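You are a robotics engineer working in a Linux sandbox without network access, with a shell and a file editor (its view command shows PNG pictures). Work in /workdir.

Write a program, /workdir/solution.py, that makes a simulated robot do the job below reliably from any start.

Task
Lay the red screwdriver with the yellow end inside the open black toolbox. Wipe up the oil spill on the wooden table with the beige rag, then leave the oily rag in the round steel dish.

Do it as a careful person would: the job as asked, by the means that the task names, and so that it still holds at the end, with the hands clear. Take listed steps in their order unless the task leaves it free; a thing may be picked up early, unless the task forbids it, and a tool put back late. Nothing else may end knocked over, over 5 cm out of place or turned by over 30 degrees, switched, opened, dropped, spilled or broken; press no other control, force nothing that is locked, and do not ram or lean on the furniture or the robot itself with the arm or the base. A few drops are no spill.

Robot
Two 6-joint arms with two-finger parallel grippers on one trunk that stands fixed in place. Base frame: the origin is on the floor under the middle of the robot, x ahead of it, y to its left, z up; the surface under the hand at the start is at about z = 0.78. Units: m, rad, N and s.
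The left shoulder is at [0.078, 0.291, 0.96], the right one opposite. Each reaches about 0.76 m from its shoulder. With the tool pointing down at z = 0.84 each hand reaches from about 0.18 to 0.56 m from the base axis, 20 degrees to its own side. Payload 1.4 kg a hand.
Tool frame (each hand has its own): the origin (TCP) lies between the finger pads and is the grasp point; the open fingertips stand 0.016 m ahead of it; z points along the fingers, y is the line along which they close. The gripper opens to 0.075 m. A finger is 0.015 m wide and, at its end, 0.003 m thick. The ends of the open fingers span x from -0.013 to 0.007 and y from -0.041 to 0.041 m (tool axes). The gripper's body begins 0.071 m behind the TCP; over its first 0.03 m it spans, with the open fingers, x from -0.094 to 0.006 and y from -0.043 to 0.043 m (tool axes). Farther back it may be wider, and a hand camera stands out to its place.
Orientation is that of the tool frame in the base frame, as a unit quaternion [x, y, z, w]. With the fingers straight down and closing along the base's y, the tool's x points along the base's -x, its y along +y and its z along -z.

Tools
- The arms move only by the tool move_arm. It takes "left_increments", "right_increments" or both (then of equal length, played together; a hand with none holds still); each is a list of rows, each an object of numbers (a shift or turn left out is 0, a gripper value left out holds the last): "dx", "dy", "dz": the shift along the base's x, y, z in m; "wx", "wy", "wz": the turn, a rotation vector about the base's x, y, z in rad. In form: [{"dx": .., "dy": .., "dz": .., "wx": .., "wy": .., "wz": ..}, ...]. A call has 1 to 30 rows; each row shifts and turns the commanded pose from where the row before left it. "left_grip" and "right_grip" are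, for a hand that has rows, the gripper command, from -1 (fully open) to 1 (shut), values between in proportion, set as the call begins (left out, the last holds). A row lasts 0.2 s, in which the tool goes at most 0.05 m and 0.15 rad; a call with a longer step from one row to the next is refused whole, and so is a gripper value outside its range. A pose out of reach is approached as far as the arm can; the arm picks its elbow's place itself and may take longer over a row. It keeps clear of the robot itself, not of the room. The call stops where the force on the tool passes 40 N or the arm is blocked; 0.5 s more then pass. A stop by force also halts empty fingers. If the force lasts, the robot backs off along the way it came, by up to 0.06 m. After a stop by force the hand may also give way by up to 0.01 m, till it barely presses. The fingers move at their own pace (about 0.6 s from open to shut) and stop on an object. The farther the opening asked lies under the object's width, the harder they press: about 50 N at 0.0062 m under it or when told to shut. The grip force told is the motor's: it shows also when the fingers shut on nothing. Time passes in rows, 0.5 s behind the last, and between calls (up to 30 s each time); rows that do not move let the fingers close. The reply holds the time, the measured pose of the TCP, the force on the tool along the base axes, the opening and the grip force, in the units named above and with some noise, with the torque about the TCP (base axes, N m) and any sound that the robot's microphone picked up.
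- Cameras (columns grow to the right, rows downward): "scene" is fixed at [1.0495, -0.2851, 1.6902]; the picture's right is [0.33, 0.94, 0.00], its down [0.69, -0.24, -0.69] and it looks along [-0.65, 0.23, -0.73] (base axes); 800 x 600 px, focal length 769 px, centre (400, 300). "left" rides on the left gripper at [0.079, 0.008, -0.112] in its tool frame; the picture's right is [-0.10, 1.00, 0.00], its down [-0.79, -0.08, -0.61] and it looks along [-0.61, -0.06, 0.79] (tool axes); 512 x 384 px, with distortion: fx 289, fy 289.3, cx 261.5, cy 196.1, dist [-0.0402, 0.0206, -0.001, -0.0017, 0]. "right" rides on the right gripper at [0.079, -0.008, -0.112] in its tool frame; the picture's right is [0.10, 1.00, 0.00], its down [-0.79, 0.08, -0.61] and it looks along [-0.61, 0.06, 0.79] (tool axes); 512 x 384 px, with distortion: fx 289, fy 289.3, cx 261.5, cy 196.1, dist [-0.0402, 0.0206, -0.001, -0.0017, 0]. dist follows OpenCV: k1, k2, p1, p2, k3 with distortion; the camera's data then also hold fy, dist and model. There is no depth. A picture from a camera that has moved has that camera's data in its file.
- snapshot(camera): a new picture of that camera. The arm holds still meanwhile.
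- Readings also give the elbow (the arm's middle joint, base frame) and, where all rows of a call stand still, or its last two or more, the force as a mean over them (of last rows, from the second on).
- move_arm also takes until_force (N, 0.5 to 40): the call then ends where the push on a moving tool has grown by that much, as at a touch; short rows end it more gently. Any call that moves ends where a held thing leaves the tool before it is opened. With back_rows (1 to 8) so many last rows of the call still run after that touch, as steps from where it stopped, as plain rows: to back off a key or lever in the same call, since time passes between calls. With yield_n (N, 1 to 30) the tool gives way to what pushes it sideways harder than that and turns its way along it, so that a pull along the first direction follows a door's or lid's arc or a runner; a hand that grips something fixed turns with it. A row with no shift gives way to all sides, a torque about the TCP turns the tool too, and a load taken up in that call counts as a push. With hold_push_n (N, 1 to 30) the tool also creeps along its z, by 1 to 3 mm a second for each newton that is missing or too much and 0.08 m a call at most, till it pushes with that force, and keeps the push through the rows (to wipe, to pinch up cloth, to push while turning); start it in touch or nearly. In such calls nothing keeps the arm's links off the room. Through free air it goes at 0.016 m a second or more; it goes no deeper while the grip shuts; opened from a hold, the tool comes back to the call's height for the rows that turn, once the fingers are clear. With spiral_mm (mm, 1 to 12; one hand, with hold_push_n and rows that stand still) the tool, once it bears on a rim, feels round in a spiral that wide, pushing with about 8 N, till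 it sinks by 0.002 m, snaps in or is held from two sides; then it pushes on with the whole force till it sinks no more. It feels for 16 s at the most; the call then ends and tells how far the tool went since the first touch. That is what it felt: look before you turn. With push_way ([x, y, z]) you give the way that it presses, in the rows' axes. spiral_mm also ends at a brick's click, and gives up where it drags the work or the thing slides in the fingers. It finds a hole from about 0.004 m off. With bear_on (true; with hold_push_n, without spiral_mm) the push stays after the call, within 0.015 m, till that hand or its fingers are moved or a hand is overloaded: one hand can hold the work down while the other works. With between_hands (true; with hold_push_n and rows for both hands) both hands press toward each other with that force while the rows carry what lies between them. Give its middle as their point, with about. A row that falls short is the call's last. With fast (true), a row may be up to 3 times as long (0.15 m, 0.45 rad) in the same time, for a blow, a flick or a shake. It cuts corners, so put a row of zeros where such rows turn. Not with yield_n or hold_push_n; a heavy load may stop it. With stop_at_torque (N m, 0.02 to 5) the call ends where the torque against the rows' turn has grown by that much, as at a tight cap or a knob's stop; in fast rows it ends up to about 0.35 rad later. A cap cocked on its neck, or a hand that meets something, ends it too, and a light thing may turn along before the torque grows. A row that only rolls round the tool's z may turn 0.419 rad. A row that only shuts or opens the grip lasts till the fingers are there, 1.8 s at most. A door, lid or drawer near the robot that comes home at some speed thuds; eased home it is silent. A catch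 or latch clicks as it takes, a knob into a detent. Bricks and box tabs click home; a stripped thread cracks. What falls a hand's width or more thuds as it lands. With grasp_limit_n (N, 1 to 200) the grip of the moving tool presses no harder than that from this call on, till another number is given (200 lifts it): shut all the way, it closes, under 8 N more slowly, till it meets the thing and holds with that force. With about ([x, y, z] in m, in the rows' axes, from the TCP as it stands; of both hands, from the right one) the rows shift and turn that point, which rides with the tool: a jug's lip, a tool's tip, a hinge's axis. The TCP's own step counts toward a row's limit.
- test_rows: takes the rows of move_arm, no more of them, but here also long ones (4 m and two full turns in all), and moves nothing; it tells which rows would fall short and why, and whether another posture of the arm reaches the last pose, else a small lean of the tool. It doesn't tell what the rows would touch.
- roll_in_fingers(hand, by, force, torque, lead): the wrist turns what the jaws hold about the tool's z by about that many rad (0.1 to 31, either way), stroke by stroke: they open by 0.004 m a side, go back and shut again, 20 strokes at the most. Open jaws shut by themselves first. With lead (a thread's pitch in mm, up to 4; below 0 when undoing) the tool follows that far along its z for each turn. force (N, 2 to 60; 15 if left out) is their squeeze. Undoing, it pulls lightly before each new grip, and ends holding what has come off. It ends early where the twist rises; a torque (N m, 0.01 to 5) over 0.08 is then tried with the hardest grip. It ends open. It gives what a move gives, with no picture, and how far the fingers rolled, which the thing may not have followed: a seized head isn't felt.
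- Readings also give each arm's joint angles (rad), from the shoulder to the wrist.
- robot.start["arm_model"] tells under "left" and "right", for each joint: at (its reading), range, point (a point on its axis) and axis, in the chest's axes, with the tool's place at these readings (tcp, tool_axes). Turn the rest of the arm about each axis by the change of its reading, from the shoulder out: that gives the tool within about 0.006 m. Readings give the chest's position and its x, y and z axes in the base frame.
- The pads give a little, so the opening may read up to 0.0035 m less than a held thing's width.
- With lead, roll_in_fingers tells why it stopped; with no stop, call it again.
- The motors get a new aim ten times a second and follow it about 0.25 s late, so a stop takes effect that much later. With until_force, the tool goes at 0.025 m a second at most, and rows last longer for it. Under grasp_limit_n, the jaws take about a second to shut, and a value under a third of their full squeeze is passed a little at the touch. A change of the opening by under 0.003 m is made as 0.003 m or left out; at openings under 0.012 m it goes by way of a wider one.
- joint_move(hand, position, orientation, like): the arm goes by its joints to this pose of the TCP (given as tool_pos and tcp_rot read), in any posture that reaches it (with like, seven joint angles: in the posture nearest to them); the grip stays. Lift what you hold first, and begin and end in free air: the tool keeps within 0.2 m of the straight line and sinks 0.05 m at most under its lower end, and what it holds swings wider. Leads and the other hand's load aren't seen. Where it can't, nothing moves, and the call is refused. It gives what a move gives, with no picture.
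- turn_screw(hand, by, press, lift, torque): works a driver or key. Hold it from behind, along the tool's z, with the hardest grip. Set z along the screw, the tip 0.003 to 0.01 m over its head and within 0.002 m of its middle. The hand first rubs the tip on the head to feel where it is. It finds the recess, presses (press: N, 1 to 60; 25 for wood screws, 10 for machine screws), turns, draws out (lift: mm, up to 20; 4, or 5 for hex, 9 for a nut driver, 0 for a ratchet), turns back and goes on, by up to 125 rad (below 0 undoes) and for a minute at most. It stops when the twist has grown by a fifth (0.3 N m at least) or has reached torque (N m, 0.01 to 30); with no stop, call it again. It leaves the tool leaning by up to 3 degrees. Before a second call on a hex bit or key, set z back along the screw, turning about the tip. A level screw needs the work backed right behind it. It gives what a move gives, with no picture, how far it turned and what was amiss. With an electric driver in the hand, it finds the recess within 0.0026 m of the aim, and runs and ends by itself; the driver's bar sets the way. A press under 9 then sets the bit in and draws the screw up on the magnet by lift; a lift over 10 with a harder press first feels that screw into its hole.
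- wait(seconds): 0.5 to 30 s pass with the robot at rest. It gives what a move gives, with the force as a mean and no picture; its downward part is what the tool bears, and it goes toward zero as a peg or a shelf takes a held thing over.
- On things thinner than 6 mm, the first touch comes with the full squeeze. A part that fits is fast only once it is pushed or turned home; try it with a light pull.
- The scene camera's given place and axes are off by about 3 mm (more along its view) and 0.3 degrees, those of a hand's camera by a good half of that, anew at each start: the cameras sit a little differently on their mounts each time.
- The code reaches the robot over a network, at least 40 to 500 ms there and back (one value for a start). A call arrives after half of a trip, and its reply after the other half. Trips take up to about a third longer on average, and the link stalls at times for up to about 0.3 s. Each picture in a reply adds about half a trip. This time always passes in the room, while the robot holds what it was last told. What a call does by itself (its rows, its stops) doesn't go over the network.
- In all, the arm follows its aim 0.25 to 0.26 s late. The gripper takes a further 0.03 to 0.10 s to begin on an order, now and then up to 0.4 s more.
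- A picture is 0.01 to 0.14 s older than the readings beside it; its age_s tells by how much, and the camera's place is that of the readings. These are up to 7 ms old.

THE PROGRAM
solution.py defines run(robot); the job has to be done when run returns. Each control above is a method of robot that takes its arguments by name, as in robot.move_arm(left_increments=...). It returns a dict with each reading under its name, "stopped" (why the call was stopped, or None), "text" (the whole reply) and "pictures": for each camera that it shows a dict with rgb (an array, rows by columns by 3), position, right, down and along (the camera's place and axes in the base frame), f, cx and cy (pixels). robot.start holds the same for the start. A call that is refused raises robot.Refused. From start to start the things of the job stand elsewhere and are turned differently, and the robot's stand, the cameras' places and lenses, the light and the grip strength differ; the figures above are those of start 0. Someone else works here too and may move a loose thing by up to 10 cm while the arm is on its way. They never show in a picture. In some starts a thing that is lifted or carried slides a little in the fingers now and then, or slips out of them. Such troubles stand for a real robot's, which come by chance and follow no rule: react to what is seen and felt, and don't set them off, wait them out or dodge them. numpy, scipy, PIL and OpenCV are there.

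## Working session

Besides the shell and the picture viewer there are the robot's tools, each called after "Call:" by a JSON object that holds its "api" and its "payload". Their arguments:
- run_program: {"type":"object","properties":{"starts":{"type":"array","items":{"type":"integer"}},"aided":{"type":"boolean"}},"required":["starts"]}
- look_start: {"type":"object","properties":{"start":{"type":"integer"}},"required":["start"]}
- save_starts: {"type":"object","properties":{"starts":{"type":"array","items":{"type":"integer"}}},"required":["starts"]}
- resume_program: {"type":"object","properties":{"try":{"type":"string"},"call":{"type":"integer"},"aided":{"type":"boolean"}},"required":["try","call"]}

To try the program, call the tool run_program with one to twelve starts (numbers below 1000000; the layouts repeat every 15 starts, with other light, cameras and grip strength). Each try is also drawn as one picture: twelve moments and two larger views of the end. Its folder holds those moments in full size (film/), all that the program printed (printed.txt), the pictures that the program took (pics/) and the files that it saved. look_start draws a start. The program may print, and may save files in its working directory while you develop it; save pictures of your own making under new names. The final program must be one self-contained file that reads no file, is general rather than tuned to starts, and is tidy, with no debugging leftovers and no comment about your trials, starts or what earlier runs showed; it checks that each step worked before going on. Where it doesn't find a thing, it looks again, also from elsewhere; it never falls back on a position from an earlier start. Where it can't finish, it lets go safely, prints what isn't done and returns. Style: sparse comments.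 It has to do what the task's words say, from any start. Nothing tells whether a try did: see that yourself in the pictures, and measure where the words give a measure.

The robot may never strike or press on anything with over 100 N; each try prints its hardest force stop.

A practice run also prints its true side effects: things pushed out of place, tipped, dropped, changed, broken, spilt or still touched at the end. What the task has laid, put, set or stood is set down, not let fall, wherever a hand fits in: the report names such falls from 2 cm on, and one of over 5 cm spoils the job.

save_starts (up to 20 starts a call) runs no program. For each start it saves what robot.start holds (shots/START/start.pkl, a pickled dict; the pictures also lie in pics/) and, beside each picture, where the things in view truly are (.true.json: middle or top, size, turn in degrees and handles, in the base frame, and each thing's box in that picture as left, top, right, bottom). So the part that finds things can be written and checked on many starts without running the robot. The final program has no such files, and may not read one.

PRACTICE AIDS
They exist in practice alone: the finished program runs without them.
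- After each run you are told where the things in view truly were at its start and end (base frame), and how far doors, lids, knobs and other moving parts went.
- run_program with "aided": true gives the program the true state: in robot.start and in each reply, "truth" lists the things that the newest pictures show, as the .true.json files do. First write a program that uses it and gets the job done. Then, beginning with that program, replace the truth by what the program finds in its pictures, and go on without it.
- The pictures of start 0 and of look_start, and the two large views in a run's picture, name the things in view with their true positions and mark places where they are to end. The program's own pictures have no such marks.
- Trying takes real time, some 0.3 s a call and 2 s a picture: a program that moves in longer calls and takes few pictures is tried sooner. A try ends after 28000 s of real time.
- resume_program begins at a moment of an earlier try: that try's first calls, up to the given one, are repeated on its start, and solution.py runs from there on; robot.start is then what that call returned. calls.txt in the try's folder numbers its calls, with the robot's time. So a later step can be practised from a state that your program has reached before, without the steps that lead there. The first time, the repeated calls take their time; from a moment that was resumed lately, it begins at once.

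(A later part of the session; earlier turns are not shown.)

View /workdir/v/a.png

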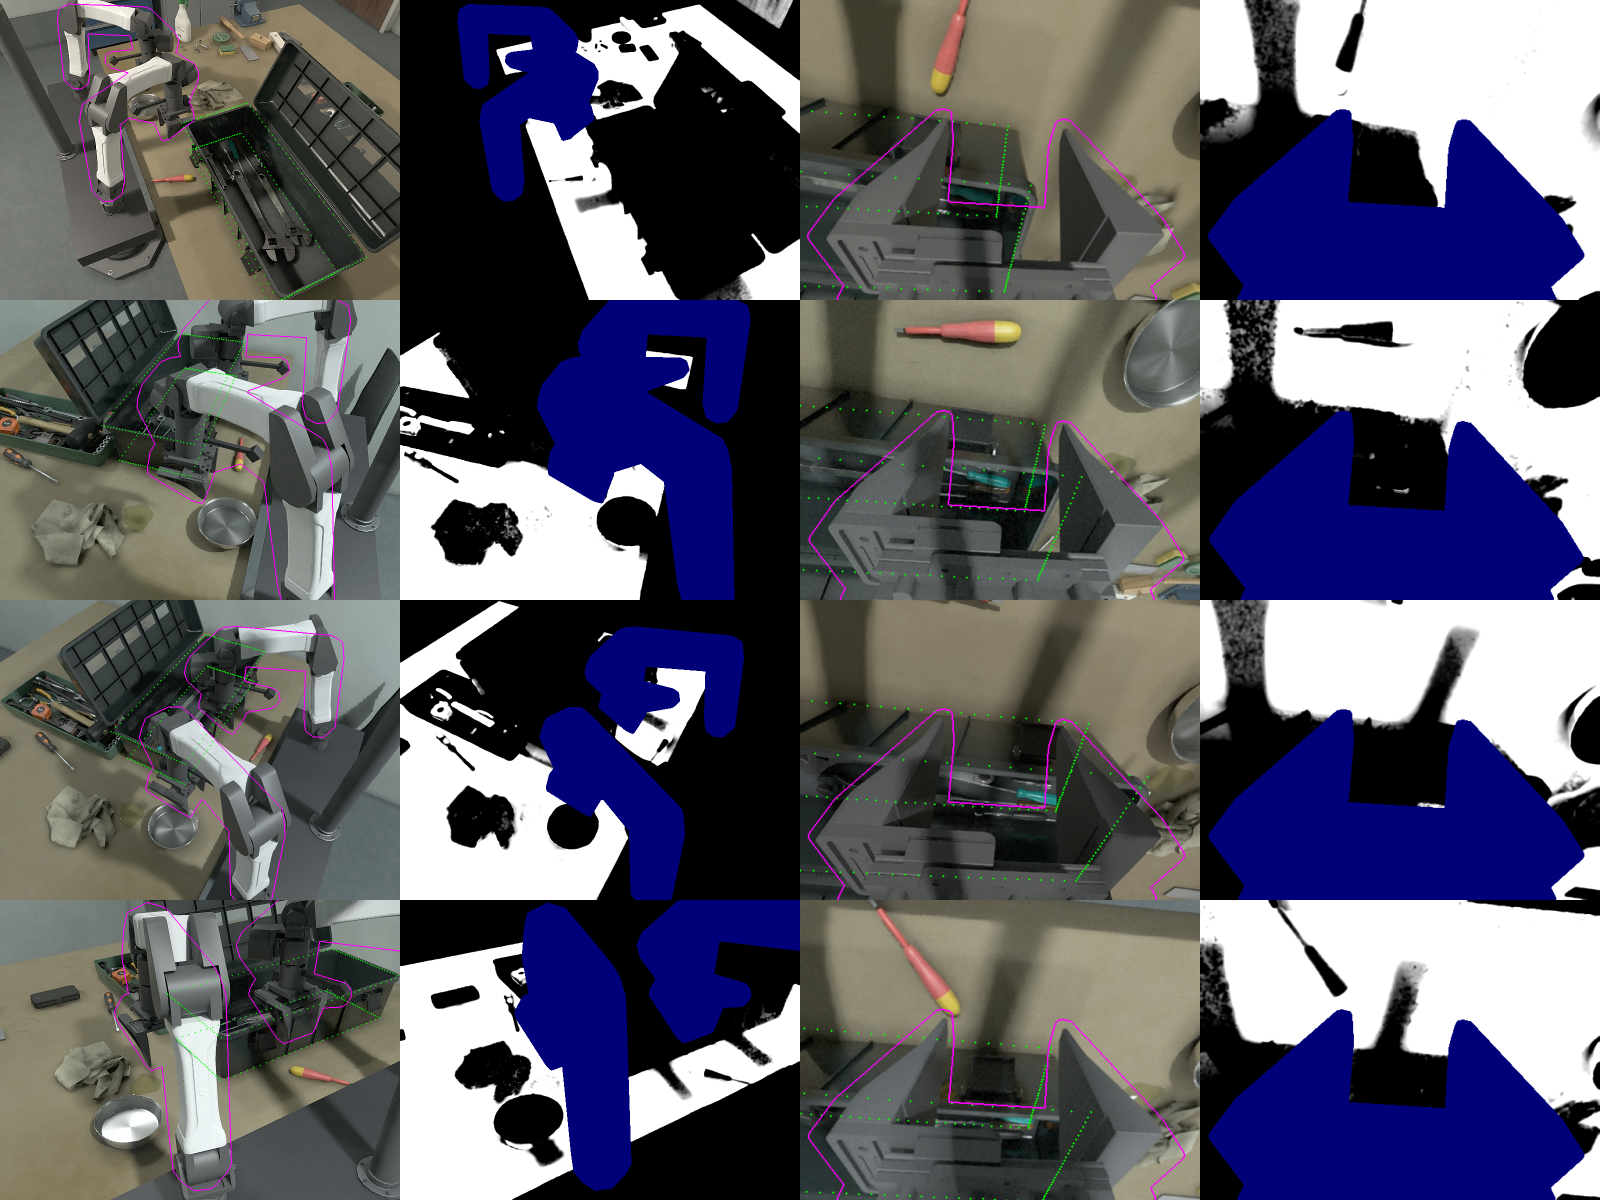

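```bash
cd /workdir && ls && cat src/p1.py
```

```text
c1.py
c2.py
kin0.py
lib0.py
lib1.py
mont.py
o1.py
o2.py
pics
runs
shots
show.py
solution.py
src
start0
t1.py
t2.py
tab.py
v
"""Lay the red screwdriver in the toolbox, wipe up the oil, leave the rag in the dish."""
from collections import namedtuple
from itertools import product

import cv2
import numpy as np
from scipy import ndimage
from scipy.spatial.transform import Rotation

TABLE = 0.78
TRAVEL = 1.0
TIP = 0.016
FULL_OPEN = 0.075

BOX_RIM = np.array([0.14, 0.335])
BOX_FOOT = np.array([0.12, 0.317])
BOX_TOP = TABLE + 0.15
BOX_FLOOR = TABLE + 0.004
DISH_RADIUS = 0.073
DISH_TOP = TABLE + 0.042
DRIVER_AXIS = TABLE + 0.012
DRIVER_BUTT, DRIVER_TIP = -0.048, 0.119
RAG_LEVEL = TABLE + 0.018

SIDE = {"left": 1, "right": -1}
UP = np.array([0.0, 0.0, 1.0])
DOWN = np.diag([-1.0, 1.0, -1.0])
UPPER_ARM, FOREARM, FOREARM_KINK = 0.264, 0.2522, 0.2402
JOINT_RANGE = np.array([[-2.5, 2.5], [-1.53, 2.05], [0.45, 3.05],
                        [-1.535, 1.535], [0.04, 3.1], [-2.059, 2.059]])

Box = namedtuple("Box", "centre yaw")
Driver = namedtuple("Driver", "grip axis")
Patch = namedtuple("Patch", "centre points area whole")


# Geometry. A pose is (x, y, z, lean about x, lean about y, yaw) of a downward tool.

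def norm(v):
    return np.linalg.norm(v, axis=-1)


def unit(v):
    return v / norm(v)[..., None]


def heading(angle):
    return np.stack([np.cos(angle), np.sin(angle)], -1)


def plane_turn(angle):
    return np.array([heading(angle), heading(angle + np.pi / 2)]).T


def at_height(xy, z):
    xy = np.asarray(xy, float)[..., :2]
    return np.concatenate([xy, np.full(xy.shape[:-1] + (1,), z)], -1)


def turn(vectors):
    vectors = np.asarray(vectors, float)
    return Rotation.from_rotvec(vectors.reshape(-1, 3)).as_matrix().reshape(vectors.shape + (3,))


def axes_of(pose):
    return turn(pose[..., 3:] * [1, 1, 0]) @ turn(pose[..., 3:] * UP) @ DOWN


def pose_of(place, axes):
    back = -axes[..., 2]
    lean = np.cross(UP, back) / np.sinc(np.arccos(np.clip(back[..., 2:], -1, 1)) / np.pi)
    rest = turn(-lean) @ axes @ DOWN
    yaw = np.arctan2(rest[..., 1, :1], rest[..., 0, :1])
    return np.concatenate([np.broadcast_to(place, lean.shape), lean[..., :2], yaw], -1)


def upright(xy, z, yaw):
    return np.array([xy[0], xy[1], z, 0.0, 0.0, yaw])


def shifted(pose, shift):
    shift = np.asarray(shift, float)
    return pose + np.concatenate([shift, np.zeros_like(shift)], -1)


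def shoulder(hand):
    return np.array([0.06, 0.3 * SIDE[hand], 0.96])


def bearing(hand, place):
    away = np.asarray(place)[..., :2] - shoulder(hand)[:2]
    return np.arctan2(away[..., 1], away[..., 0])


def posture(hand, pose):
    """Room to the joint limits (rad), and the places of shoulder, elbow and wrist parts."""
    x, y, z = np.moveaxis(axes_of(pose), -1, 0)
    wrist = pose[..., :3] - 0.1663 * z - 0.044 * x
    swing = bearing(hand, wrist)
    out = at_height(heading(swing), 0)
    across = np.cross(UP, out)
    pitch = np.arctan2(-z[..., 2], (z * out).sum(-1))
    link = np.cos(pitch)[..., None] * out - np.sin(pitch)[..., None] * UP
    motor = np.cross(link, across)
    root = shoulder(hand) + 0.02 * out
    knuckle = wrist - 0.074 * link
    far, high = ((knuckle - root) * out).sum(-1), (knuckle - root)[..., 2]
    fold = (far ** 2 + high ** 2 - UPPER_ARM ** 2 - FOREARM ** 2) / (2 * UPPER_ARM * FOREARM)
    bend = np.arccos(np.clip(fold, -1, 1))
    lift = np.arctan2(far, high) - np.arctan2(np.sin(bend), UPPER_ARM / FOREARM + np.cos(bend))
    joints = np.stack([swing, lift, bend + FOREARM_KINK,
                       pitch - lift - bend - FOREARM_KINK + np.pi / 2,
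                       np.arccos((z * across).sum(-1)),
                       np.arctan2((y * motor).sum(-1), -(x * motor).sum(-1))], -1)
    room = np.minimum(joints - JOINT_RANGE[:, 0], JOINT_RANGE[:, 1] - joints).min(-1)
    elbow = root + UPPER_ARM * (np.sin(lift)[..., None] * out + np.cos(lift)[..., None] * UP)
    return room, (root, elbow, knuckle, wrist, wrist + 0.07 * motor)


def reachable(hand, pose):
    return posture(hand, pose)[0] > 0.06


def leaned(hand, pose):
    """The pose, with the fingers leaned outward just as far as reaching it takes."""
    pose = np.asarray(pose, float)
    step = np.zeros_like(pose)
    step[..., 3:5] = heading(bearing(hand, pose) - np.pi / 2)
    amounts = np.arange(0, 1.1, 0.015)
    tries = pose[..., None, :] + amounts[:, None] * step[..., None, :]
    return pose + amounts[reachable(hand, tries).argmax(-1)][..., None] * step


def finger_outline(width, side):
    levels = [(TIP, 0.007, -0.013, 0.004), (-0.022, 0.007, -0.04, 0.013),
              (-0.058, 0.008, -0.094, 0.025), (-0.072, 0.008, -0.094, 0.025)]
    return np.array([[x, side * (width / 2 + y), z] for z, front, back, thick in levels
                     for x in (front, (front + back) / 2, back) for y in (0, thick)])


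PALM = np.array(list(product((0.006, -0.044, -0.094), (-0.043, 0.043), (-0.066, -0.1))))
HAND_CAMERA = np.array([0.086, 0.0, -0.121])


def to_base(pose, points):
    return pose[..., None, :3] + points @ np.swapaxes(axes_of(pose), -1, -2)


def tip_depth(pose, width):
    """How far the lowest corner of the fingertips lies under the TCP."""
    tips = np.vstack([finger_outline(width, side)[:6] for side in (-1, 1)])
    return pose[..., 2] - to_base(pose, tips)[..., 2].min(-1)


def to_block(points, low, high):
    gap = np.maximum(np.subtract(low, points), np.subtract(points, high))
    return norm(np.maximum(gap, 0)) + np.minimum(gap.max(-1), 0)


def to_post(points, xy, radius, top):
    section = np.stack([norm(points[..., :2] - xy[:2]), points[..., 2]], -1)
    return to_block(section, (-1, 0), (radius, top))


def in_box(box, points):
    return (np.asarray(points)[..., :2] - box.centre) @ plane_turn(box.yaw)


def from_box(box, points):
    return box.centre + np.asarray(points) @ plane_turn(box.yaw).T


def to_box(box, points):
    """Distance to the toolbox's walls, latches and open lid."""
    local = np.concatenate([in_box(box, points), points[..., 2:]], -1)
    local[..., 1] = np.abs(local[..., 1])
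    depth = BOX_TOP - local[..., 2]
    inner = BOX_RIM - 0.011 - 0.1 * np.maximum(depth, 0)[..., None]
    inside = (inner - np.abs(local[..., :2])).min(-1)
    walls = np.where(inside > 0, np.hypot(inside, np.minimum(depth, 0)),
                     to_block(local, (-BOX_RIM[0], -1, 0), (*BOX_RIM, BOX_TOP)))
    latch = to_block(local, (-0.158, 0.165, BOX_TOP - 0.085), (-0.135, 0.245, BOX_TOP - 0.025))
    lid = to_block(local, (BOX_RIM[0], -1, 0), (0.36, BOX_RIM[1], BOX_TOP + 0.27))
    return np.minimum(walls, np.minimum(latch, lid))


def clearance(hand, pose, width, box, dish=None):
    """Least distance from hand and forearm to the toolbox, the dish and the robot's stand."""
    fingers = np.vstack([finger_outline(width, side)[1::2] for side in (-1, 1)] + [PALM])
    stalk = np.linspace([-0.044, 0, -0.11], HAND_CAMERA, 5)
    _, (root, elbow, knuckle, wrist, motor) = posture(hand, pose)
    links = np.stack([wrist, motor, knuckle, (2 * knuckle + elbow) / 3], -2)
    points = np.concatenate([to_base(pose, np.vstack([fingers, stalk])), links], -2)
    radii = np.r_[np.zeros(len(fingers)), 0.03, 0.01, 0.01, 0.01, 0.024, 0.033, 0.04, 0.04, 0.03]
    gap = np.minimum(to_box(box, points),
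                     to_block(points, (-0.1, -0.44, 0.79), (0.16, 0.44, 0.85)))
    gap = np.minimum(gap, to_post(points, shoulder(hand), 0.055, 1.05))
    if dish is not None:
        gap = np.minimum(gap, to_post(points, dish, DISH_RADIUS, DISH_TOP))
    camera_height = points[..., -5, 2] - radii[-5] - TABLE
    return np.minimum((gap - radii).min(-1), camera_height - 0.015)
```

```bash
cd /workdir && cat src/p2.py
```

```text
# Vision. Colours are log ratios, taken relative to the wood in the same picture.

def blur(image, sigma):
    return cv2.GaussianBlur(image.astype(np.float32), (0, 0), sigma)


def ramp(value, zero, one):
    return np.clip((value - zero) / (one - zero), 0, 1)


def morph(mask, operation, size):
    disc = cv2.getStructuringElement(cv2.MORPH_ELLIPSE, (size, size))
    return cv2.morphologyEx(mask.astype(np.uint8), operation, disc) > 0


def blobs(mask, least):
    labels, count = ndimage.label(mask)
    sizes = np.bincount(labels.ravel())
    return [labels == i for i in range(1, count + 1) if sizes[i] >= least]


def lattice(low, high, cell):
    spans = [np.arange(a, b + cell / 2, cell) for a, b in zip(low, high)]
    return np.stack(np.meshgrid(*spans, indexing="ij"), -1)


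def correlate(image, kernel):
    return cv2.filter2D(image.astype(np.float32), -1, kernel.astype(np.float32),
                        borderType=cv2.BORDER_CONSTANT)


class View:
    """One picture with its camera, its colour maps and the pixels that the robot leaves free."""

    def __init__(self, name, picture, hands):
        self.name = name
        self.rgb = np.asarray(picture["rgb"])
        self.place = np.array(picture["position"], float)
        self.axes = np.array([picture[key] for key in ("right", "down", "along")], float).T
        self.focal = np.array([picture["f"], picture.get("fy", picture["f"])], float)
        self.middle = np.array([picture["cx"], picture["cy"]], float)
        self.dist = np.array(picture.get("dist", np.zeros(5)), float)
        self.free = ~self.robot_mask(hands)
        red, green, blue = np.moveaxis(np.log(blur(self.rgb, 1.5) + 2), -1, 0)
        maps = np.stack([red - green, green - blue, green])
        self.red, self.yellow, self.light = maps - self.wood_colour(maps)[:, None, None]

    def wood_colour(self, maps):
        """The reddest of the common brownish colours."""
        red, yellow, light = maps
        brown = self.free & (yellow > 0.17) & (yellow < 0.55) & (light > 3.7)
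        counts, bins = np.histogram(red[brown], 64, (-0.06, 0.26))
        counts = ndimage.gaussian_filter1d(counts.astype(float), 1.5)
        peaks = (counts == ndimage.maximum_filter1d(counts, 11)) & (counts > 0.2 * counts.max())
        if not peaks.any():
            return np.array([0.09, 0.3, 4.4])
        return np.median(maps[:, brown & (np.abs(red - bins[1:][peaks][-1]) < 0.02)], 1)

    def project(self, points):
        local = (points - self.place) @ self.axes
        flat = local[..., :2] / np.maximum(local[..., 2:], 0.01)
        square = np.minimum((flat ** 2).sum(-1, keepdims=True), 2)
        pixels = flat * (1 + self.dist[0] * square + self.dist[1] * square ** 2)
        return pixels * self.focal + self.middle, local[..., 2] > 0.01

    def on_plane(self, mask, z):
        flat = (np.argwhere(mask)[:, ::-1] - self.middle) / self.focal
        flat = cv2.undistortPoints(flat[:, None], np.eye(3), self.dist)[:, 0]
        rays = at_height(flat, 1) @ self.axes.T
        return self.place[:2] + rays[:, :2] * (z - self.place[2]) / np.minimum(rays[:, 2:], -0.01)

    def sample(self, image, xy, z):
        pixels, ahead = self.project(at_height(xy, z))
        pixels = np.clip(pixels, -9, 9999).astype(np.float32)
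        return ahead * cv2.remap(image.astype(np.float32), pixels, None, cv2.INTER_LINEAR)

    def sees(self, xy, z):
        return self.sample(self.free, xy, z) > 0.99

    def hull(self, points):
        mask = np.zeros(self.rgb.shape[:2], np.uint8)
        pixels, ahead = self.project(points)
        if ahead.sum() > 2:
            cv2.fillConvexPoly(mask, cv2.convexHull(pixels[ahead].astype(np.int32)), 1)
        return mask > 0

    def robot_mask(self, hands):
        mask = np.zeros(self.rgb.shape[:2], bool)
        ball = 0.045 * unit(np.array([p for p in product((-1, 0, 1), repeat=3) if any(p)], float))
        for hand, (pose, width) in hands.items():
            parts = [finger_outline(width, -1), finger_outline(width, 1), PALM + [0.003, 0, 0.008],
                     PALM]
            if hand == self.name:
                for part in parts:
                    mask |= self.hull(to_base(pose, part))
                continue
            for part in (np.vstack(parts), np.vstack([PALM, HAND_CAMERA + ball / 2])):
                mask |= self.hull(to_base(pose, part))
            root, elbow, knuckle, wrist, motor = posture(hand, pose)[1]
            palm = to_base(pose, PALM).mean(0)
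            for ends in ((root, elbow), (elbow, knuckle), (knuckle, wrist, motor, palm)):
                mask |= self.hull(np.vstack([end + ball for end in ends]))
        return morph(mask, cv2.MORPH_DILATE, 7 if self.name == "scene" else 15)

    def box_mask(self, box):
        corners = np.array(list(product((-1, 1), repeat=2)))
        rim, foot = (from_box(box, corners * (half + 0.015)) for half in (BOX_RIM, BOX_FOOT))
        rim, foot = at_height(rim, BOX_TOP), at_height(foot, TABLE)
        lid = rim[2:] + at_height(0.12 * heading(box.yaw), 0.27)
        mask = np.zeros(self.rgb.shape[:2], bool)
        for solid in (np.vstack([rim, foot]), np.vstack([rim[2:], lid, lid - 0.42 * UP])):
            mask |= self.hull(np.vstack([np.linspace(a, b, 20) for a in solid for b in solid]))
        return mask

    def wood(self):
        return (ramp(self.red, -0.055, -0.025) * ramp(self.yellow, -0.19, -0.09)
                * ramp(self.light, -1.3, -0.7))

    def steel(self):
        return ramp(self.yellow, -0.1, -0.17) * ramp(self.light, -1.6, -1.1)

    def cloth(self):
        red = blur(self.red, 1.5)
        return ((red < -0.032) & (red > -0.13) & (self.yellow > -0.15) & (self.light > -1.5)
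                & (self.yellow < 0.05 - 0.12 * self.light) & self.free)


def find_box(views):
    """Fit the outlines of the box's rim and foot to where the wood ends."""
    cell = 0.004
    ground = lattice((0.1, -1.1), (1.1, 0.5), cell)
    evidence = {BOX_TOP: 0, TABLE: 0}
    for view, z in product(views, evidence):
        spread, weight = (1.2, 1.0) if view.name == "scene" else (5.0, 0.7)
        seen = morph(view.sees(ground, z), cv2.MORPH_ERODE, 5)
        if view.name != "scene":
            seen &= norm(ground - view.place[:2]) < 0.5
        wood = view.sample(view.wood(), ground, z)
        edges = [blur(slope * seen, spread) for slope in np.gradient(wood)]
        bare = morph((wood > 0.8) & seen, cv2.MORPH_ERODE, 2 * int(1.7 * spread) + 1)
        evidence[z] = evidence[z] + weight * np.stack(edges + [bare])
    window = lattice((-0.3, -0.4), (0.3, 0.4), cell)
    best, found = 4.0, None
    for yaw in np.radians(np.arange(-24, 25)):
        local = window @ plane_turn(yaw)
        score = -15 * abs(yaw)
        for z, half in ((BOX_TOP, BOX_RIM), (TABLE, BOX_FOOT)):
            beyond = np.abs(local) - half
            sides = ramp(np.abs(beyond), cell, 0) * (beyond[..., ::-1] < -0.015) * np.sign(local)
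            sides[..., 0] = np.minimum(sides[..., 0], 0)
            normals = sides @ plane_turn(yaw).T
            kernels = [normals[..., 0], normals[..., 1], -0.03 * (beyond < 0).all(-1)]
            score = score + sum(map(correlate, evidence[z], kernels))
        if score.max() > best:
            best, found = score.max(), Box(ground.reshape(-1, 2)[score.argmax()], yaw)
    return found


def refit_near_rim(view, box, place):
    """Shift the box to where a hand above it sees the rim next to the robot."""
    along = in_box(box, place)[1]
    strip = lattice((-BOX_RIM[0] - 0.035, along - 0.07), (-BOX_RIM[0] + 0.035, along + 0.07), 0.001)
    ground = from_box(box, strip)
    seen = view.sees(ground, BOX_TOP)
    wood = view.sample(view.wood(), ground, BOX_TOP)
    drop = ((wood[:-6] - wood[6:]) * (seen[:-6] & seen[6:])).sum(1)
    drop = ndimage.gaussian_filter1d(drop, 2)
    if drop.max() < 15:
        return box
    return Box(from_box(box, [strip[drop.argmax() + 3, 0, 0] + BOX_RIM[0], 0]), box.yaw)


def box_clutter(views, box):
    """A map of the box's floor that is high where tools show."""
    floor = lattice(-BOX_FOOT, BOX_FOOT, 0.004)
    ground = from_box(box, floor)
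    total, weight = 0.03, 0.1
    for view in views:
        eye = in_box(box, view.place)
        at_rim = floor + (eye - floor) * (BOX_TOP - TABLE) / (view.place[2] - TABLE)
        seen = view.sees(ground, DRIVER_AXIS) & (np.abs(at_rim) < BOX_RIM - 0.02).all(-1)
        grey = np.log(blur(view.rgb.max(-1), 1.2) + 15)
        slope = np.hypot(*np.gradient(blur(view.sample(grey, ground, DRIVER_AXIS), 0.7)))
        total, weight = total + seen * ramp(slope, 0.03, 0.1), weight + seen
    inner = (np.abs(floor) < BOX_FOOT - 0.025).all(-1)
    return blur(np.where(inner, total / weight, 0.2), 1.5)


def find_driver(view):
    """The grip point on the handle and the way to the tip; no axis if the yellow end is hidden."""
    bright = view.red + view.light > -0.75
    red = morph((view.red > 0.4) & (view.yellow < 0.35) & bright, cv2.MORPH_CLOSE, 5)
    yellow = (view.yellow > 0.55) & (view.red > -0.08) & (view.red < 0.4) & bright
    near_yellow = morph(morph(yellow, cv2.MORPH_OPEN, 3), cv2.MORPH_DILATE, 11)
    best, found = 0, None
    for blob in blobs(red, 25):
        points = view.on_plane(blob, DRIVER_AXIS)
        centre = points.mean(0)
        width, length = sorted(cv2.minAreaRect(points.astype(np.float32))[1])
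        if norm(centre - shoulder("right")[:2]) > 0.66 or width > 0.06 or length > 0.19:
            continue
        score, driver = width * length, Driver(centre, None)
        seam = morph(blob, cv2.MORPH_DILATE, 11) & near_yellow
        if seam.sum() > 20 and length > 0.035 and width > 0.012:
            joint = view.on_plane(seam, DRIVER_AXIS).mean(0)
            away = points - joint
            axis = unit((away * norm(away)[:, None] ** 2).sum(0))
            score, driver = score + 1, Driver(joint + 0.011 * axis, axis)
        if score > best:
            best, found = score, driver
    return found


def find_dish(view, near=None, least=0.45):
    """The middle of a ring of steel with no bare wood inside it."""
    cell = 0.002
    low, high = ((0.05, -0.3), (0.85, 0.7)) if near is None else (near - 0.22, near + 0.22)
    ground = lattice(low, high, cell)
    steel = view.sample(view.steel() * view.free, ground, DISH_TOP)
    wood = view.sample(view.wood() * view.free, ground, DISH_TOP)
    seen = morph(view.sees(ground, DISH_TOP), cv2.MORPH_ERODE, 5)
    window = lattice((-0.09, -0.09), (0.09, 0.09), cell) + 1e-9
    radius = norm(window)
    ring = ramp(np.abs(radius - DISH_RADIUS), 0.009, 0.002) * cell / (2 * np.pi * DISH_RADIUS)
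    score = -sum(correlate(slope * seen, ring * unit(window)[..., i])
                 for i, slope in enumerate(np.gradient(steel)))
    inside = radius < DISH_RADIUS - 0.008
    score = blur(score - 2 * correlate(wood, inside / inside.sum()), 1)
    return ground.reshape(-1, 2)[score.argmax()] if score.max() > least else None


def table_patches(view, mask, box, z, least):
    """The parts of a pixel mask that lie on the open table, largest first."""
    cell = 0.002
    ground = lattice((0.12, -0.25), (0.98, 0.62), cell)
    free = view.free & ~view.box_mask(box)
    seen = view.sample(free, ground, z) > 0.99
    edge = morph(~seen, cv2.MORPH_DILATE, 5)
    patches = [Patch(ground[blob].mean(0), ground[blob], blob.sum() * cell ** 2,
                     (blob & edge).sum() < 0.5 * np.sqrt(blob.sum()))
               for blob in blobs((view.sample(mask, ground, z) > 0.5) & seen, least / cell ** 2)]
    near = [patch for patch in patches if norm(patch.centre - shoulder("left")[:2]) < 0.82]
    return sorted(near, key=lambda patch: -patch.area)


def rag_mask(view):
    size = 5 if view.name == "scene" else 9
    mask = morph(morph(view.cloth(), cv2.MORPH_OPEN, size), cv2.MORPH_CLOSE, 2 * size + 1)
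    return ndimage.binary_fill_holes(mask)


def find_rag(view, box):
    patches = table_patches(view, rag_mask(view), box, RAG_LEVEL, 0.004)
    return patches[0] if patches else None


def oil_tint(view, surround):
    """How much yellower each pixel is than wood would be in that place and shade."""
    rows, columns = np.indices(surround.shape) / 400
    shade = np.clip(view.light, -1.5, 0.5)
    terms = np.stack([np.ones_like(rows), rows, columns, rows ** 2, columns ** 2,
                      rows * columns, np.exp(-shade)], -1)
    tint = view.yellow - 1.5 * blur(view.red, 1.5)
    known, values = terms[surround][::5], tint[surround][::5]
    keep = values < np.percentile(values, 80)
    for _ in range(5):
        fit = np.linalg.lstsq(known[keep], values[keep], rcond=None)[0]
        keep = np.abs(values - known @ fit) < 0.05
    return tint - terms @ fit


def find_oil(view, box, near=None, least=0.001):
    """Patches of oil, glints included, anywhere in reach or around a given place."""
    plain = view.free & ~view.box_mask(box) & ~morph(rag_mask(view), cv2.MORPH_DILATE, 5)
    plain &= (view.light > -1.3) & (view.red < 0.07)
    centre, radius = (shoulder("left")[:2] + [0.42, -0.1], 0.3) if near is None else (near, 0.14)
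    around = norm(view.on_plane(np.ones_like(plain), TABLE) - centre).reshape(plain.shape) < radius
    surround = plain & around & (view.wood() > 0.3)
    if surround.sum() < 1000:
        return []
    tint = oil_tint(view, surround)
    oily = plain & around & (tint > 0.085) & (tint < 0.5) & (view.red > -0.07)
    oily = morph(oily, cv2.MORPH_OPEN, 3 if view.name == "scene" else 5)
    glints = morph(view.light > 0.55, cv2.MORPH_DILATE, 7) & morph(oily, cv2.MORPH_CLOSE, 31)
    oily = ndimage.binary_fill_holes(oily | glints)
    return table_patches(view, oily, box, TABLE, least)
```

```bash
cd /workdir && cat lib0.py lib1.py tab.py show.py t1.py t2.py; cat src/x_base.py
```

```text
import numpy as np, cv2, pickle, json
from scipy.spatial.transform import Rotation as Rot
np.set_printoptions(precision=4,suppress=True,linewidth=160)
class Cam:
    def __init__(s,p):
        s.rgb=p['rgb']; s.p=np.array(p['position'],float)
        s.R=np.array([p['right'],p['down'],p['along']],float).T
        s.K=np.array([[p['f'],0,p['cx']],[0,p.get('fy',p['f']),p['cy']],[0,0,1.]])
        s.d=np.array(p.get('dist',[0]*5),float)
    def proj(s,P):
        P=np.asarray(P,float); c=(P-s.p)@s.R
        z=np.maximum(c[...,2],1e-3); x=c[...,0]/z;y=c[...,1]/z
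        r=np.minimum(x*x+y*y,3);k1,k2,p1,p2,k3=s.d
        g=1+k1*r+k2*r*r
        u=x*g+2*p1*x*y+p2*(r+2*x*x); v=y*g+p1*(r+2*y*y)+2*p2*x*y
        return np.stack([u*s.K[0,0]+s.K[0,2],v*s.K[1,1]+s.K[1,2]],-1)
    def ray(s,uv):
        uv=np.asarray(uv,float).reshape(-1,1,2)
        n=cv2.undistortPoints(uv,s.K,s.d).reshape(-1,2)
        return np.c_[n,np.ones(len(n))]@s.R.T
    def plane(s,uv,z):
        d=s.ray(uv); return s.p+d*((z-s.p[2])/d[:,2:3])
    def ortho(s,z,x0=0.1,x1=0.9,y0=-0.5,y1=0.5,res=0.002):
        X,Y=np.meshgrid(np.arange(x0,x1,res),np.arange(y0,y1,res),indexing='ij')
        uv=s.proj(np.stack([X,Y,X*0+z],-1)).astype('float32')
        return cv2.remap(s.rgb,uv[...,0],uv[...,1],cv2.INTER_LINEAR)
def start(i): return pickle.load(open(f'shots/{i}/start.pkl','rb'))
def load(path):
    p=json.load(open(path+'.json')); p['rgb']=cv2.imread(path+'.png')[:,:,::-1].copy(); return p
def gam(a,g=0.7): return (255*(a/255.)**g).astype('uint8')
def grid(ims,n,name):
    while len(ims)%n: ims=ims+[ims[0]*0]
    cv2.imwrite(f'v/{name}.png',np.vstack([np.hstack(ims[i:i+n]) for i in range(0,len(ims),n)])[:,:,::-1])
from lib0 import *
import glob,os
def survey(d):
    log=json.load(open(d+'/log.json'));fs=[f[:-4] for f in sorted(glob.glob(d+'/pics/*.png')) if not os.path.basename(f).startswith('000')]
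    for l,f in zip(log,fs): l['f']=f; l['T']={t['name']+('_top' if 'top' in t else ''):t for t in l['truth']}
    return log
import pickle,json,numpy as np,sys,os
def truth(i):
    T={}
    for c in ['scene','right','left']:
        for t in json.load(open(f'shots/{i}/pics/000_{c}.true.json'))['things']:
            T.setdefault(t['name']+('_top' if 'top' in t else ''),t)
    return T
if __name__=='__main__':
  names=set()
  for i in range(20):
    s=pickle.load(open(f'shots/{i}/start.pkl','rb'))
    T=truth(i); names|=set(T)
    print(i,'L',s['left_tool_pos'],s['left_tcp_rot'],'R',s['right_tool_pos'],s['right_tcp_rot'],'chest',s['chest position'],'cam',s['pictures']['scene']['position'],s['pictures']['scene']['f'], 'sh',s['arm_model']['left']['point'][0],s['arm_model']['right']['point'][0])
    o=''
    for n in ['insulated flat screwdriver','toolbox','steel parts dish','rag']:
        t=T.get(n)
        if t: o+=f"  {n[-8:]} {t['centre']} {t.get('yaw')} {t.get('foot_top_z',t.get('top_z'))}"
    print(o)
  print(names)
import sys,glob,os
from lib0 import *
d=glob.glob(f'runs/{int(sys.argv[1]):03d}_*')[0]
cams=sys.argv[2].split(',')
lo,hi=(int(sys.argv[3]),int(sys.argv[4])) if len(sys.argv)>4 else (0,9999)
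n=int(sys.argv[5]) if len(sys.argv)>5 else 4
w=1536//n
ims=[]
for f in sorted(glob.glob(d+'/pics/*.png')):
    b=os.path.basename(f)[:-4]
    if b.split('_')[1] in cams and lo<=int(b.split('_')[0])<=hi:
        a=cv2.resize(gam(cv2.imread(f)[:,:,::-1],0.75),(w,w*3//4),interpolation=cv2.INTER_AREA)
        cv2.putText(a,b,(3,14),0,.5,(255,255,0),1);ims.append(a)
grid(ims,n,'a')
import sys,time
exec(open('src/p1.py').read()+open('src/p2.py').read())
from lib1 import start,load,survey,gam,grid,Rot
from tab import truth
def hands_of(s): return {h:(pose_of(np.array(s[h+'_tool_pos']),Rot.from_quat(s[h+'_tcp_rot']).as_matrix()),s[h+'_grip_width']) for h in SIDE}
def true_of(i):
    T={}
    for j in range(i%15,100,15): T.update(truth(j))
    rag=np.array(T['rag']['centre'][:2]);t=T['insulated flat screwdriver'];ax=heading(np.radians(t['yaw']))
    return dict(rag=rag,oil=rag+[-.116,-.089],dish=np.array(T['steel parts dish']['centre'][:2]),box=np.array(T['toolbox_top']['top'][:2]),grip=np.array(t['centre'][:2])-.0355*ax,axis=ax)
mm=lambda v:str(np.round(np.array(v)*1000).astype(int).tolist()).replace(' ','')
def report(v,T,box):
    d=find_driver(v);o=f'{v.name[0]}: drv '
    o+='-' if d is None else mm(d.grip-T['grip'])+('?' if d.axis is None else '%d'%np.degrees(np.arctan2(T['axis'][0]*d.axis[1]-T['axis'][1]*d.axis[0],T['axis']@d.axis)))
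    d=find_dish(v);o+=' dish '+('-' if d is None else mm(d-T['dish']))
    r=find_rag(v,box);o+=' rag '+('-' if r is None else mm(r.centre-T['rag'])+'%d%s'%(r.area*1e4,'w'*int(r.whole)))
    o+=' oil '+' '.join(mm(r.centre-T['oil'])+'%d%s'%(r.area*1e4,'w'*int(r.whole)) for r in find_oil(v,box))
    return o
if __name__=='__main__':
  E=[]
  for i in range(100):
    s=start(i);T=true_of(i);t=time.time()
    V=[View(c,s['pictures'][c],hands_of(s)) for c in ['scene','right','left']]
    b=find_box(V)
    e=[9,9,9] if b is None else [*(b.centre-T['box']),b.yaw];E.append(e)
    if np.abs(e[:2]).max()>.014 or abs(e[2])>.02: print(i,mm(e),time.time()-t)
  print(np.mean(E,0),np.std(E,0))
from t1 import *
def drawbox(v,im,b,col):
    for z,half in ((BOX_TOP,BOX_RIM),(TABLE,BOX_FOOT)):
        c=np.array([[-1,-1],[-1,1],[1,1],[1,-1],[-1,-1]])*half
        P=np.vstack([np.linspace(c[k],c[k+1],30) for k in range(4)])
        px,ok=v.project(at_height(from_box(b,P),z))
        for p in px[ok]: cv2.circle(im,tuple(int(x) for x in p),1,col,-1)
if __name__=='__main__':
  ims=[]
  for i in [36,38,50,91]:
    s=start(i);T=true_of(i)
    V=[View(c,s['pictures'][c],hands_of(s)) for c in ['scene','right','left']]
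    for v in V[:2]:
        a=gam(v.rgb).copy();drawbox(v,a,Box(T['box'],0),(0,255,0));a[morph(v.free,cv2.MORPH_GRADIENT,3)]=255,0,255
        w=np.dstack([v.wood()*255]*3).astype('uint8');w[~v.free]=0,0,120
        ims+=[cv2.resize(x,(400,300),interpolation=cv2.INTER_AREA) for x in (a,w)]
  grid(ims,4,'a')
import numpy as np, cv2
from scipy.spatial.transform import Rotation as Rot
np.set_printoptions(precision=4,suppress=True,linewidth=160)
SIDE={'left':1,'right':-1}
LIM=np.array([[-2.58,3.0],[-1.53,2.05],[0.30,3.05],[-1.535,1.535],[0.04,3.1],[-2.059,2.059]])
def rx(a): c,s=np.cos(a),np.sin(a); return np.array([[1,0,0],[0,c,-s],[0,s,c]])
def ry(a): c,s=np.cos(a),np.sin(a); return np.array([[c,0,s],[0,1,0],[-s,0,c]])
def rz(a): c,s=np.cos(a),np.sin(a); return np.array([[c,-s,0],[s,c,0],[0,0,1]])
DOWN=np.diag([-1.,1,-1])
L1=.264;L2=np.hypot(.245,.06);A2=np.arctan2(.06,.245)
def ik(h,p,R):
    s=SIDE[h]; w=p-.1663*R[:,2]-.044*R[:,0]-np.array([.06,.3*s,.96])
    az=np.arctan2(w[1],w[0]); M=rz(-az)@R
    pitch=np.arctan2(-M[2,2],M[0,2]); side=np.arcsin(M[1,2])
    N=(ry(pitch)@rz(side)).T@M@ry(np.pi/2).T
    roll=np.arctan2(N[2,1],N[1,1])
    r=np.hypot(w[0],w[1])-.02-.074*np.cos(pitch); z=w[2]+.074*np.sin(pitch)
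    c=(r*r+z*z-L1*L1-L2*L2)/(2*L1*L2)
    if abs(c)>1: return None
    b=np.arccos(c); q2=np.arctan2(r,z)-np.arctan2(L2*np.sin(b),L1+L2*np.cos(b))
    q3=b+A2
    return np.array([-s*az,q2,q3,pitch-q2-q3+np.pi/2,np.pi/2+s*side,-s*roll])
def fk(h,q):
    s=SIDE[h];A=rz(-s*q[0]);pitch=q[1]+q[2]+q[3]-np.pi/2
    w=np.array([.02,0,0])+ry(q[1])@[0,0,L1]+ry(q[1]+q[2]-A2)@[0,0,L2]+ry(pitch)@[.074,0,0]
    R=A@ry(pitch)@rz(s*(q[4]-np.pi/2))@rx(-s*q[5])@ry(np.pi/2)
    return np.array([.06,.3*s,.96])+A@w+.1663*R[:,2]+.044*R[:,0],R
def margin(h,p,R):
    q=ik(h,np.array(p),R)
    return -1 if q is None else min((q-LIM[:,0]).min(),(LIM[:,1]-q).min())
def azim(h,p): return np.arctan2(p[1]-.3*SIDE[h],p[0]-.06)
def orient(h,p,tilt=0,yaw=None):
    az=azim(h,p)
    if yaw is None: yaw=az
    return rz(az)@ry(-tilt)@rz(yaw-az)@DOWN
def lean(h,p,tilt=0,yaw=None,m=0.08):
    for t in np.arange(tilt,1.4,0.02):
        R=orient(h,p,t,yaw)
        if margin(h,p,R)>m: return R
    raise Exception('reach')
class Arm:
    def __init__(s,robot,h): s.robot=robot;s.h=h;s.r=robot.start;s.cp=s.p;s.cR=s.R
    @property
    def p(s): return np.array(s.r[s.h+'_tool_pos'])
    @property
    def R(s): return Rot.from_quat(s.r[s.h+'_tcp_rot']).as_matrix()
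    def play(s,poses,grip=None,**kw):
        p,R=s.cp,s.cR;rows=[]
        for a,B in poses:
            d=a-p;w=Rot.from_matrix(B@R.T).as_rotvec();p,R=a,B
            rows.append(dict(zip(['dx','dy','dz','wx','wy','wz'],map(float,[*d,*w]))))
        if grip is not None: kw[s.h+'_grip']=grip
        for i in range(0,len(rows),30):
            s.r=r=s.robot.move_arm(**{s.h+'_increments':rows[i:i+30]},**kw)
            h=s.h
            extra=[l for l in r['text'].split('\n') if not l.startswith(('t:','left_','right_','chest','left joints','right joints'))]
            print(r['t'],h,'p',s.p,'err',s.p-p,'F',r[h+'_wrist_force'],'w',r[h+'_grip_width'],r[h+'_finger_force'],kw,r['stopped'],extra)
            if r['stopped'] or 'out of reach' in r['text']:
                s.cp,s.cR=s.p,s.R;return
        s.cp,s.cR=p,R
    def go(s,p,R=None,step=0.03,**kw):
        p=np.array(p,float);p0,R0=s.cp,s.cR
        if R is None:R=R0
        w=Rot.from_matrix(R@R0.T).as_rotvec()
        n=int(max(np.linalg.norm(p-p0)/step,np.linalg.norm(w)/0.11))+1
        poses=[(p0+(p-p0)*t,Rot.from_rotvec(w*t).as_matrix()@R0) for t in np.arange(1,n+1)/n]
        if min(margin(s.h,*x) for x in poses)<0:
            print('joint path')
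            q0,q1=ik(s.h,p0,R0),ik(s.h,p,R);n=int(n*1.3)+1
            poses=[fk(s.h,q0+(q1-q0)*t) for t in np.arange(1,n+1)/n]
        s.play(poses,**kw)
    def hold(s,n,**kw): s.play([(s.cp,s.cR)]*n,**kw)
```

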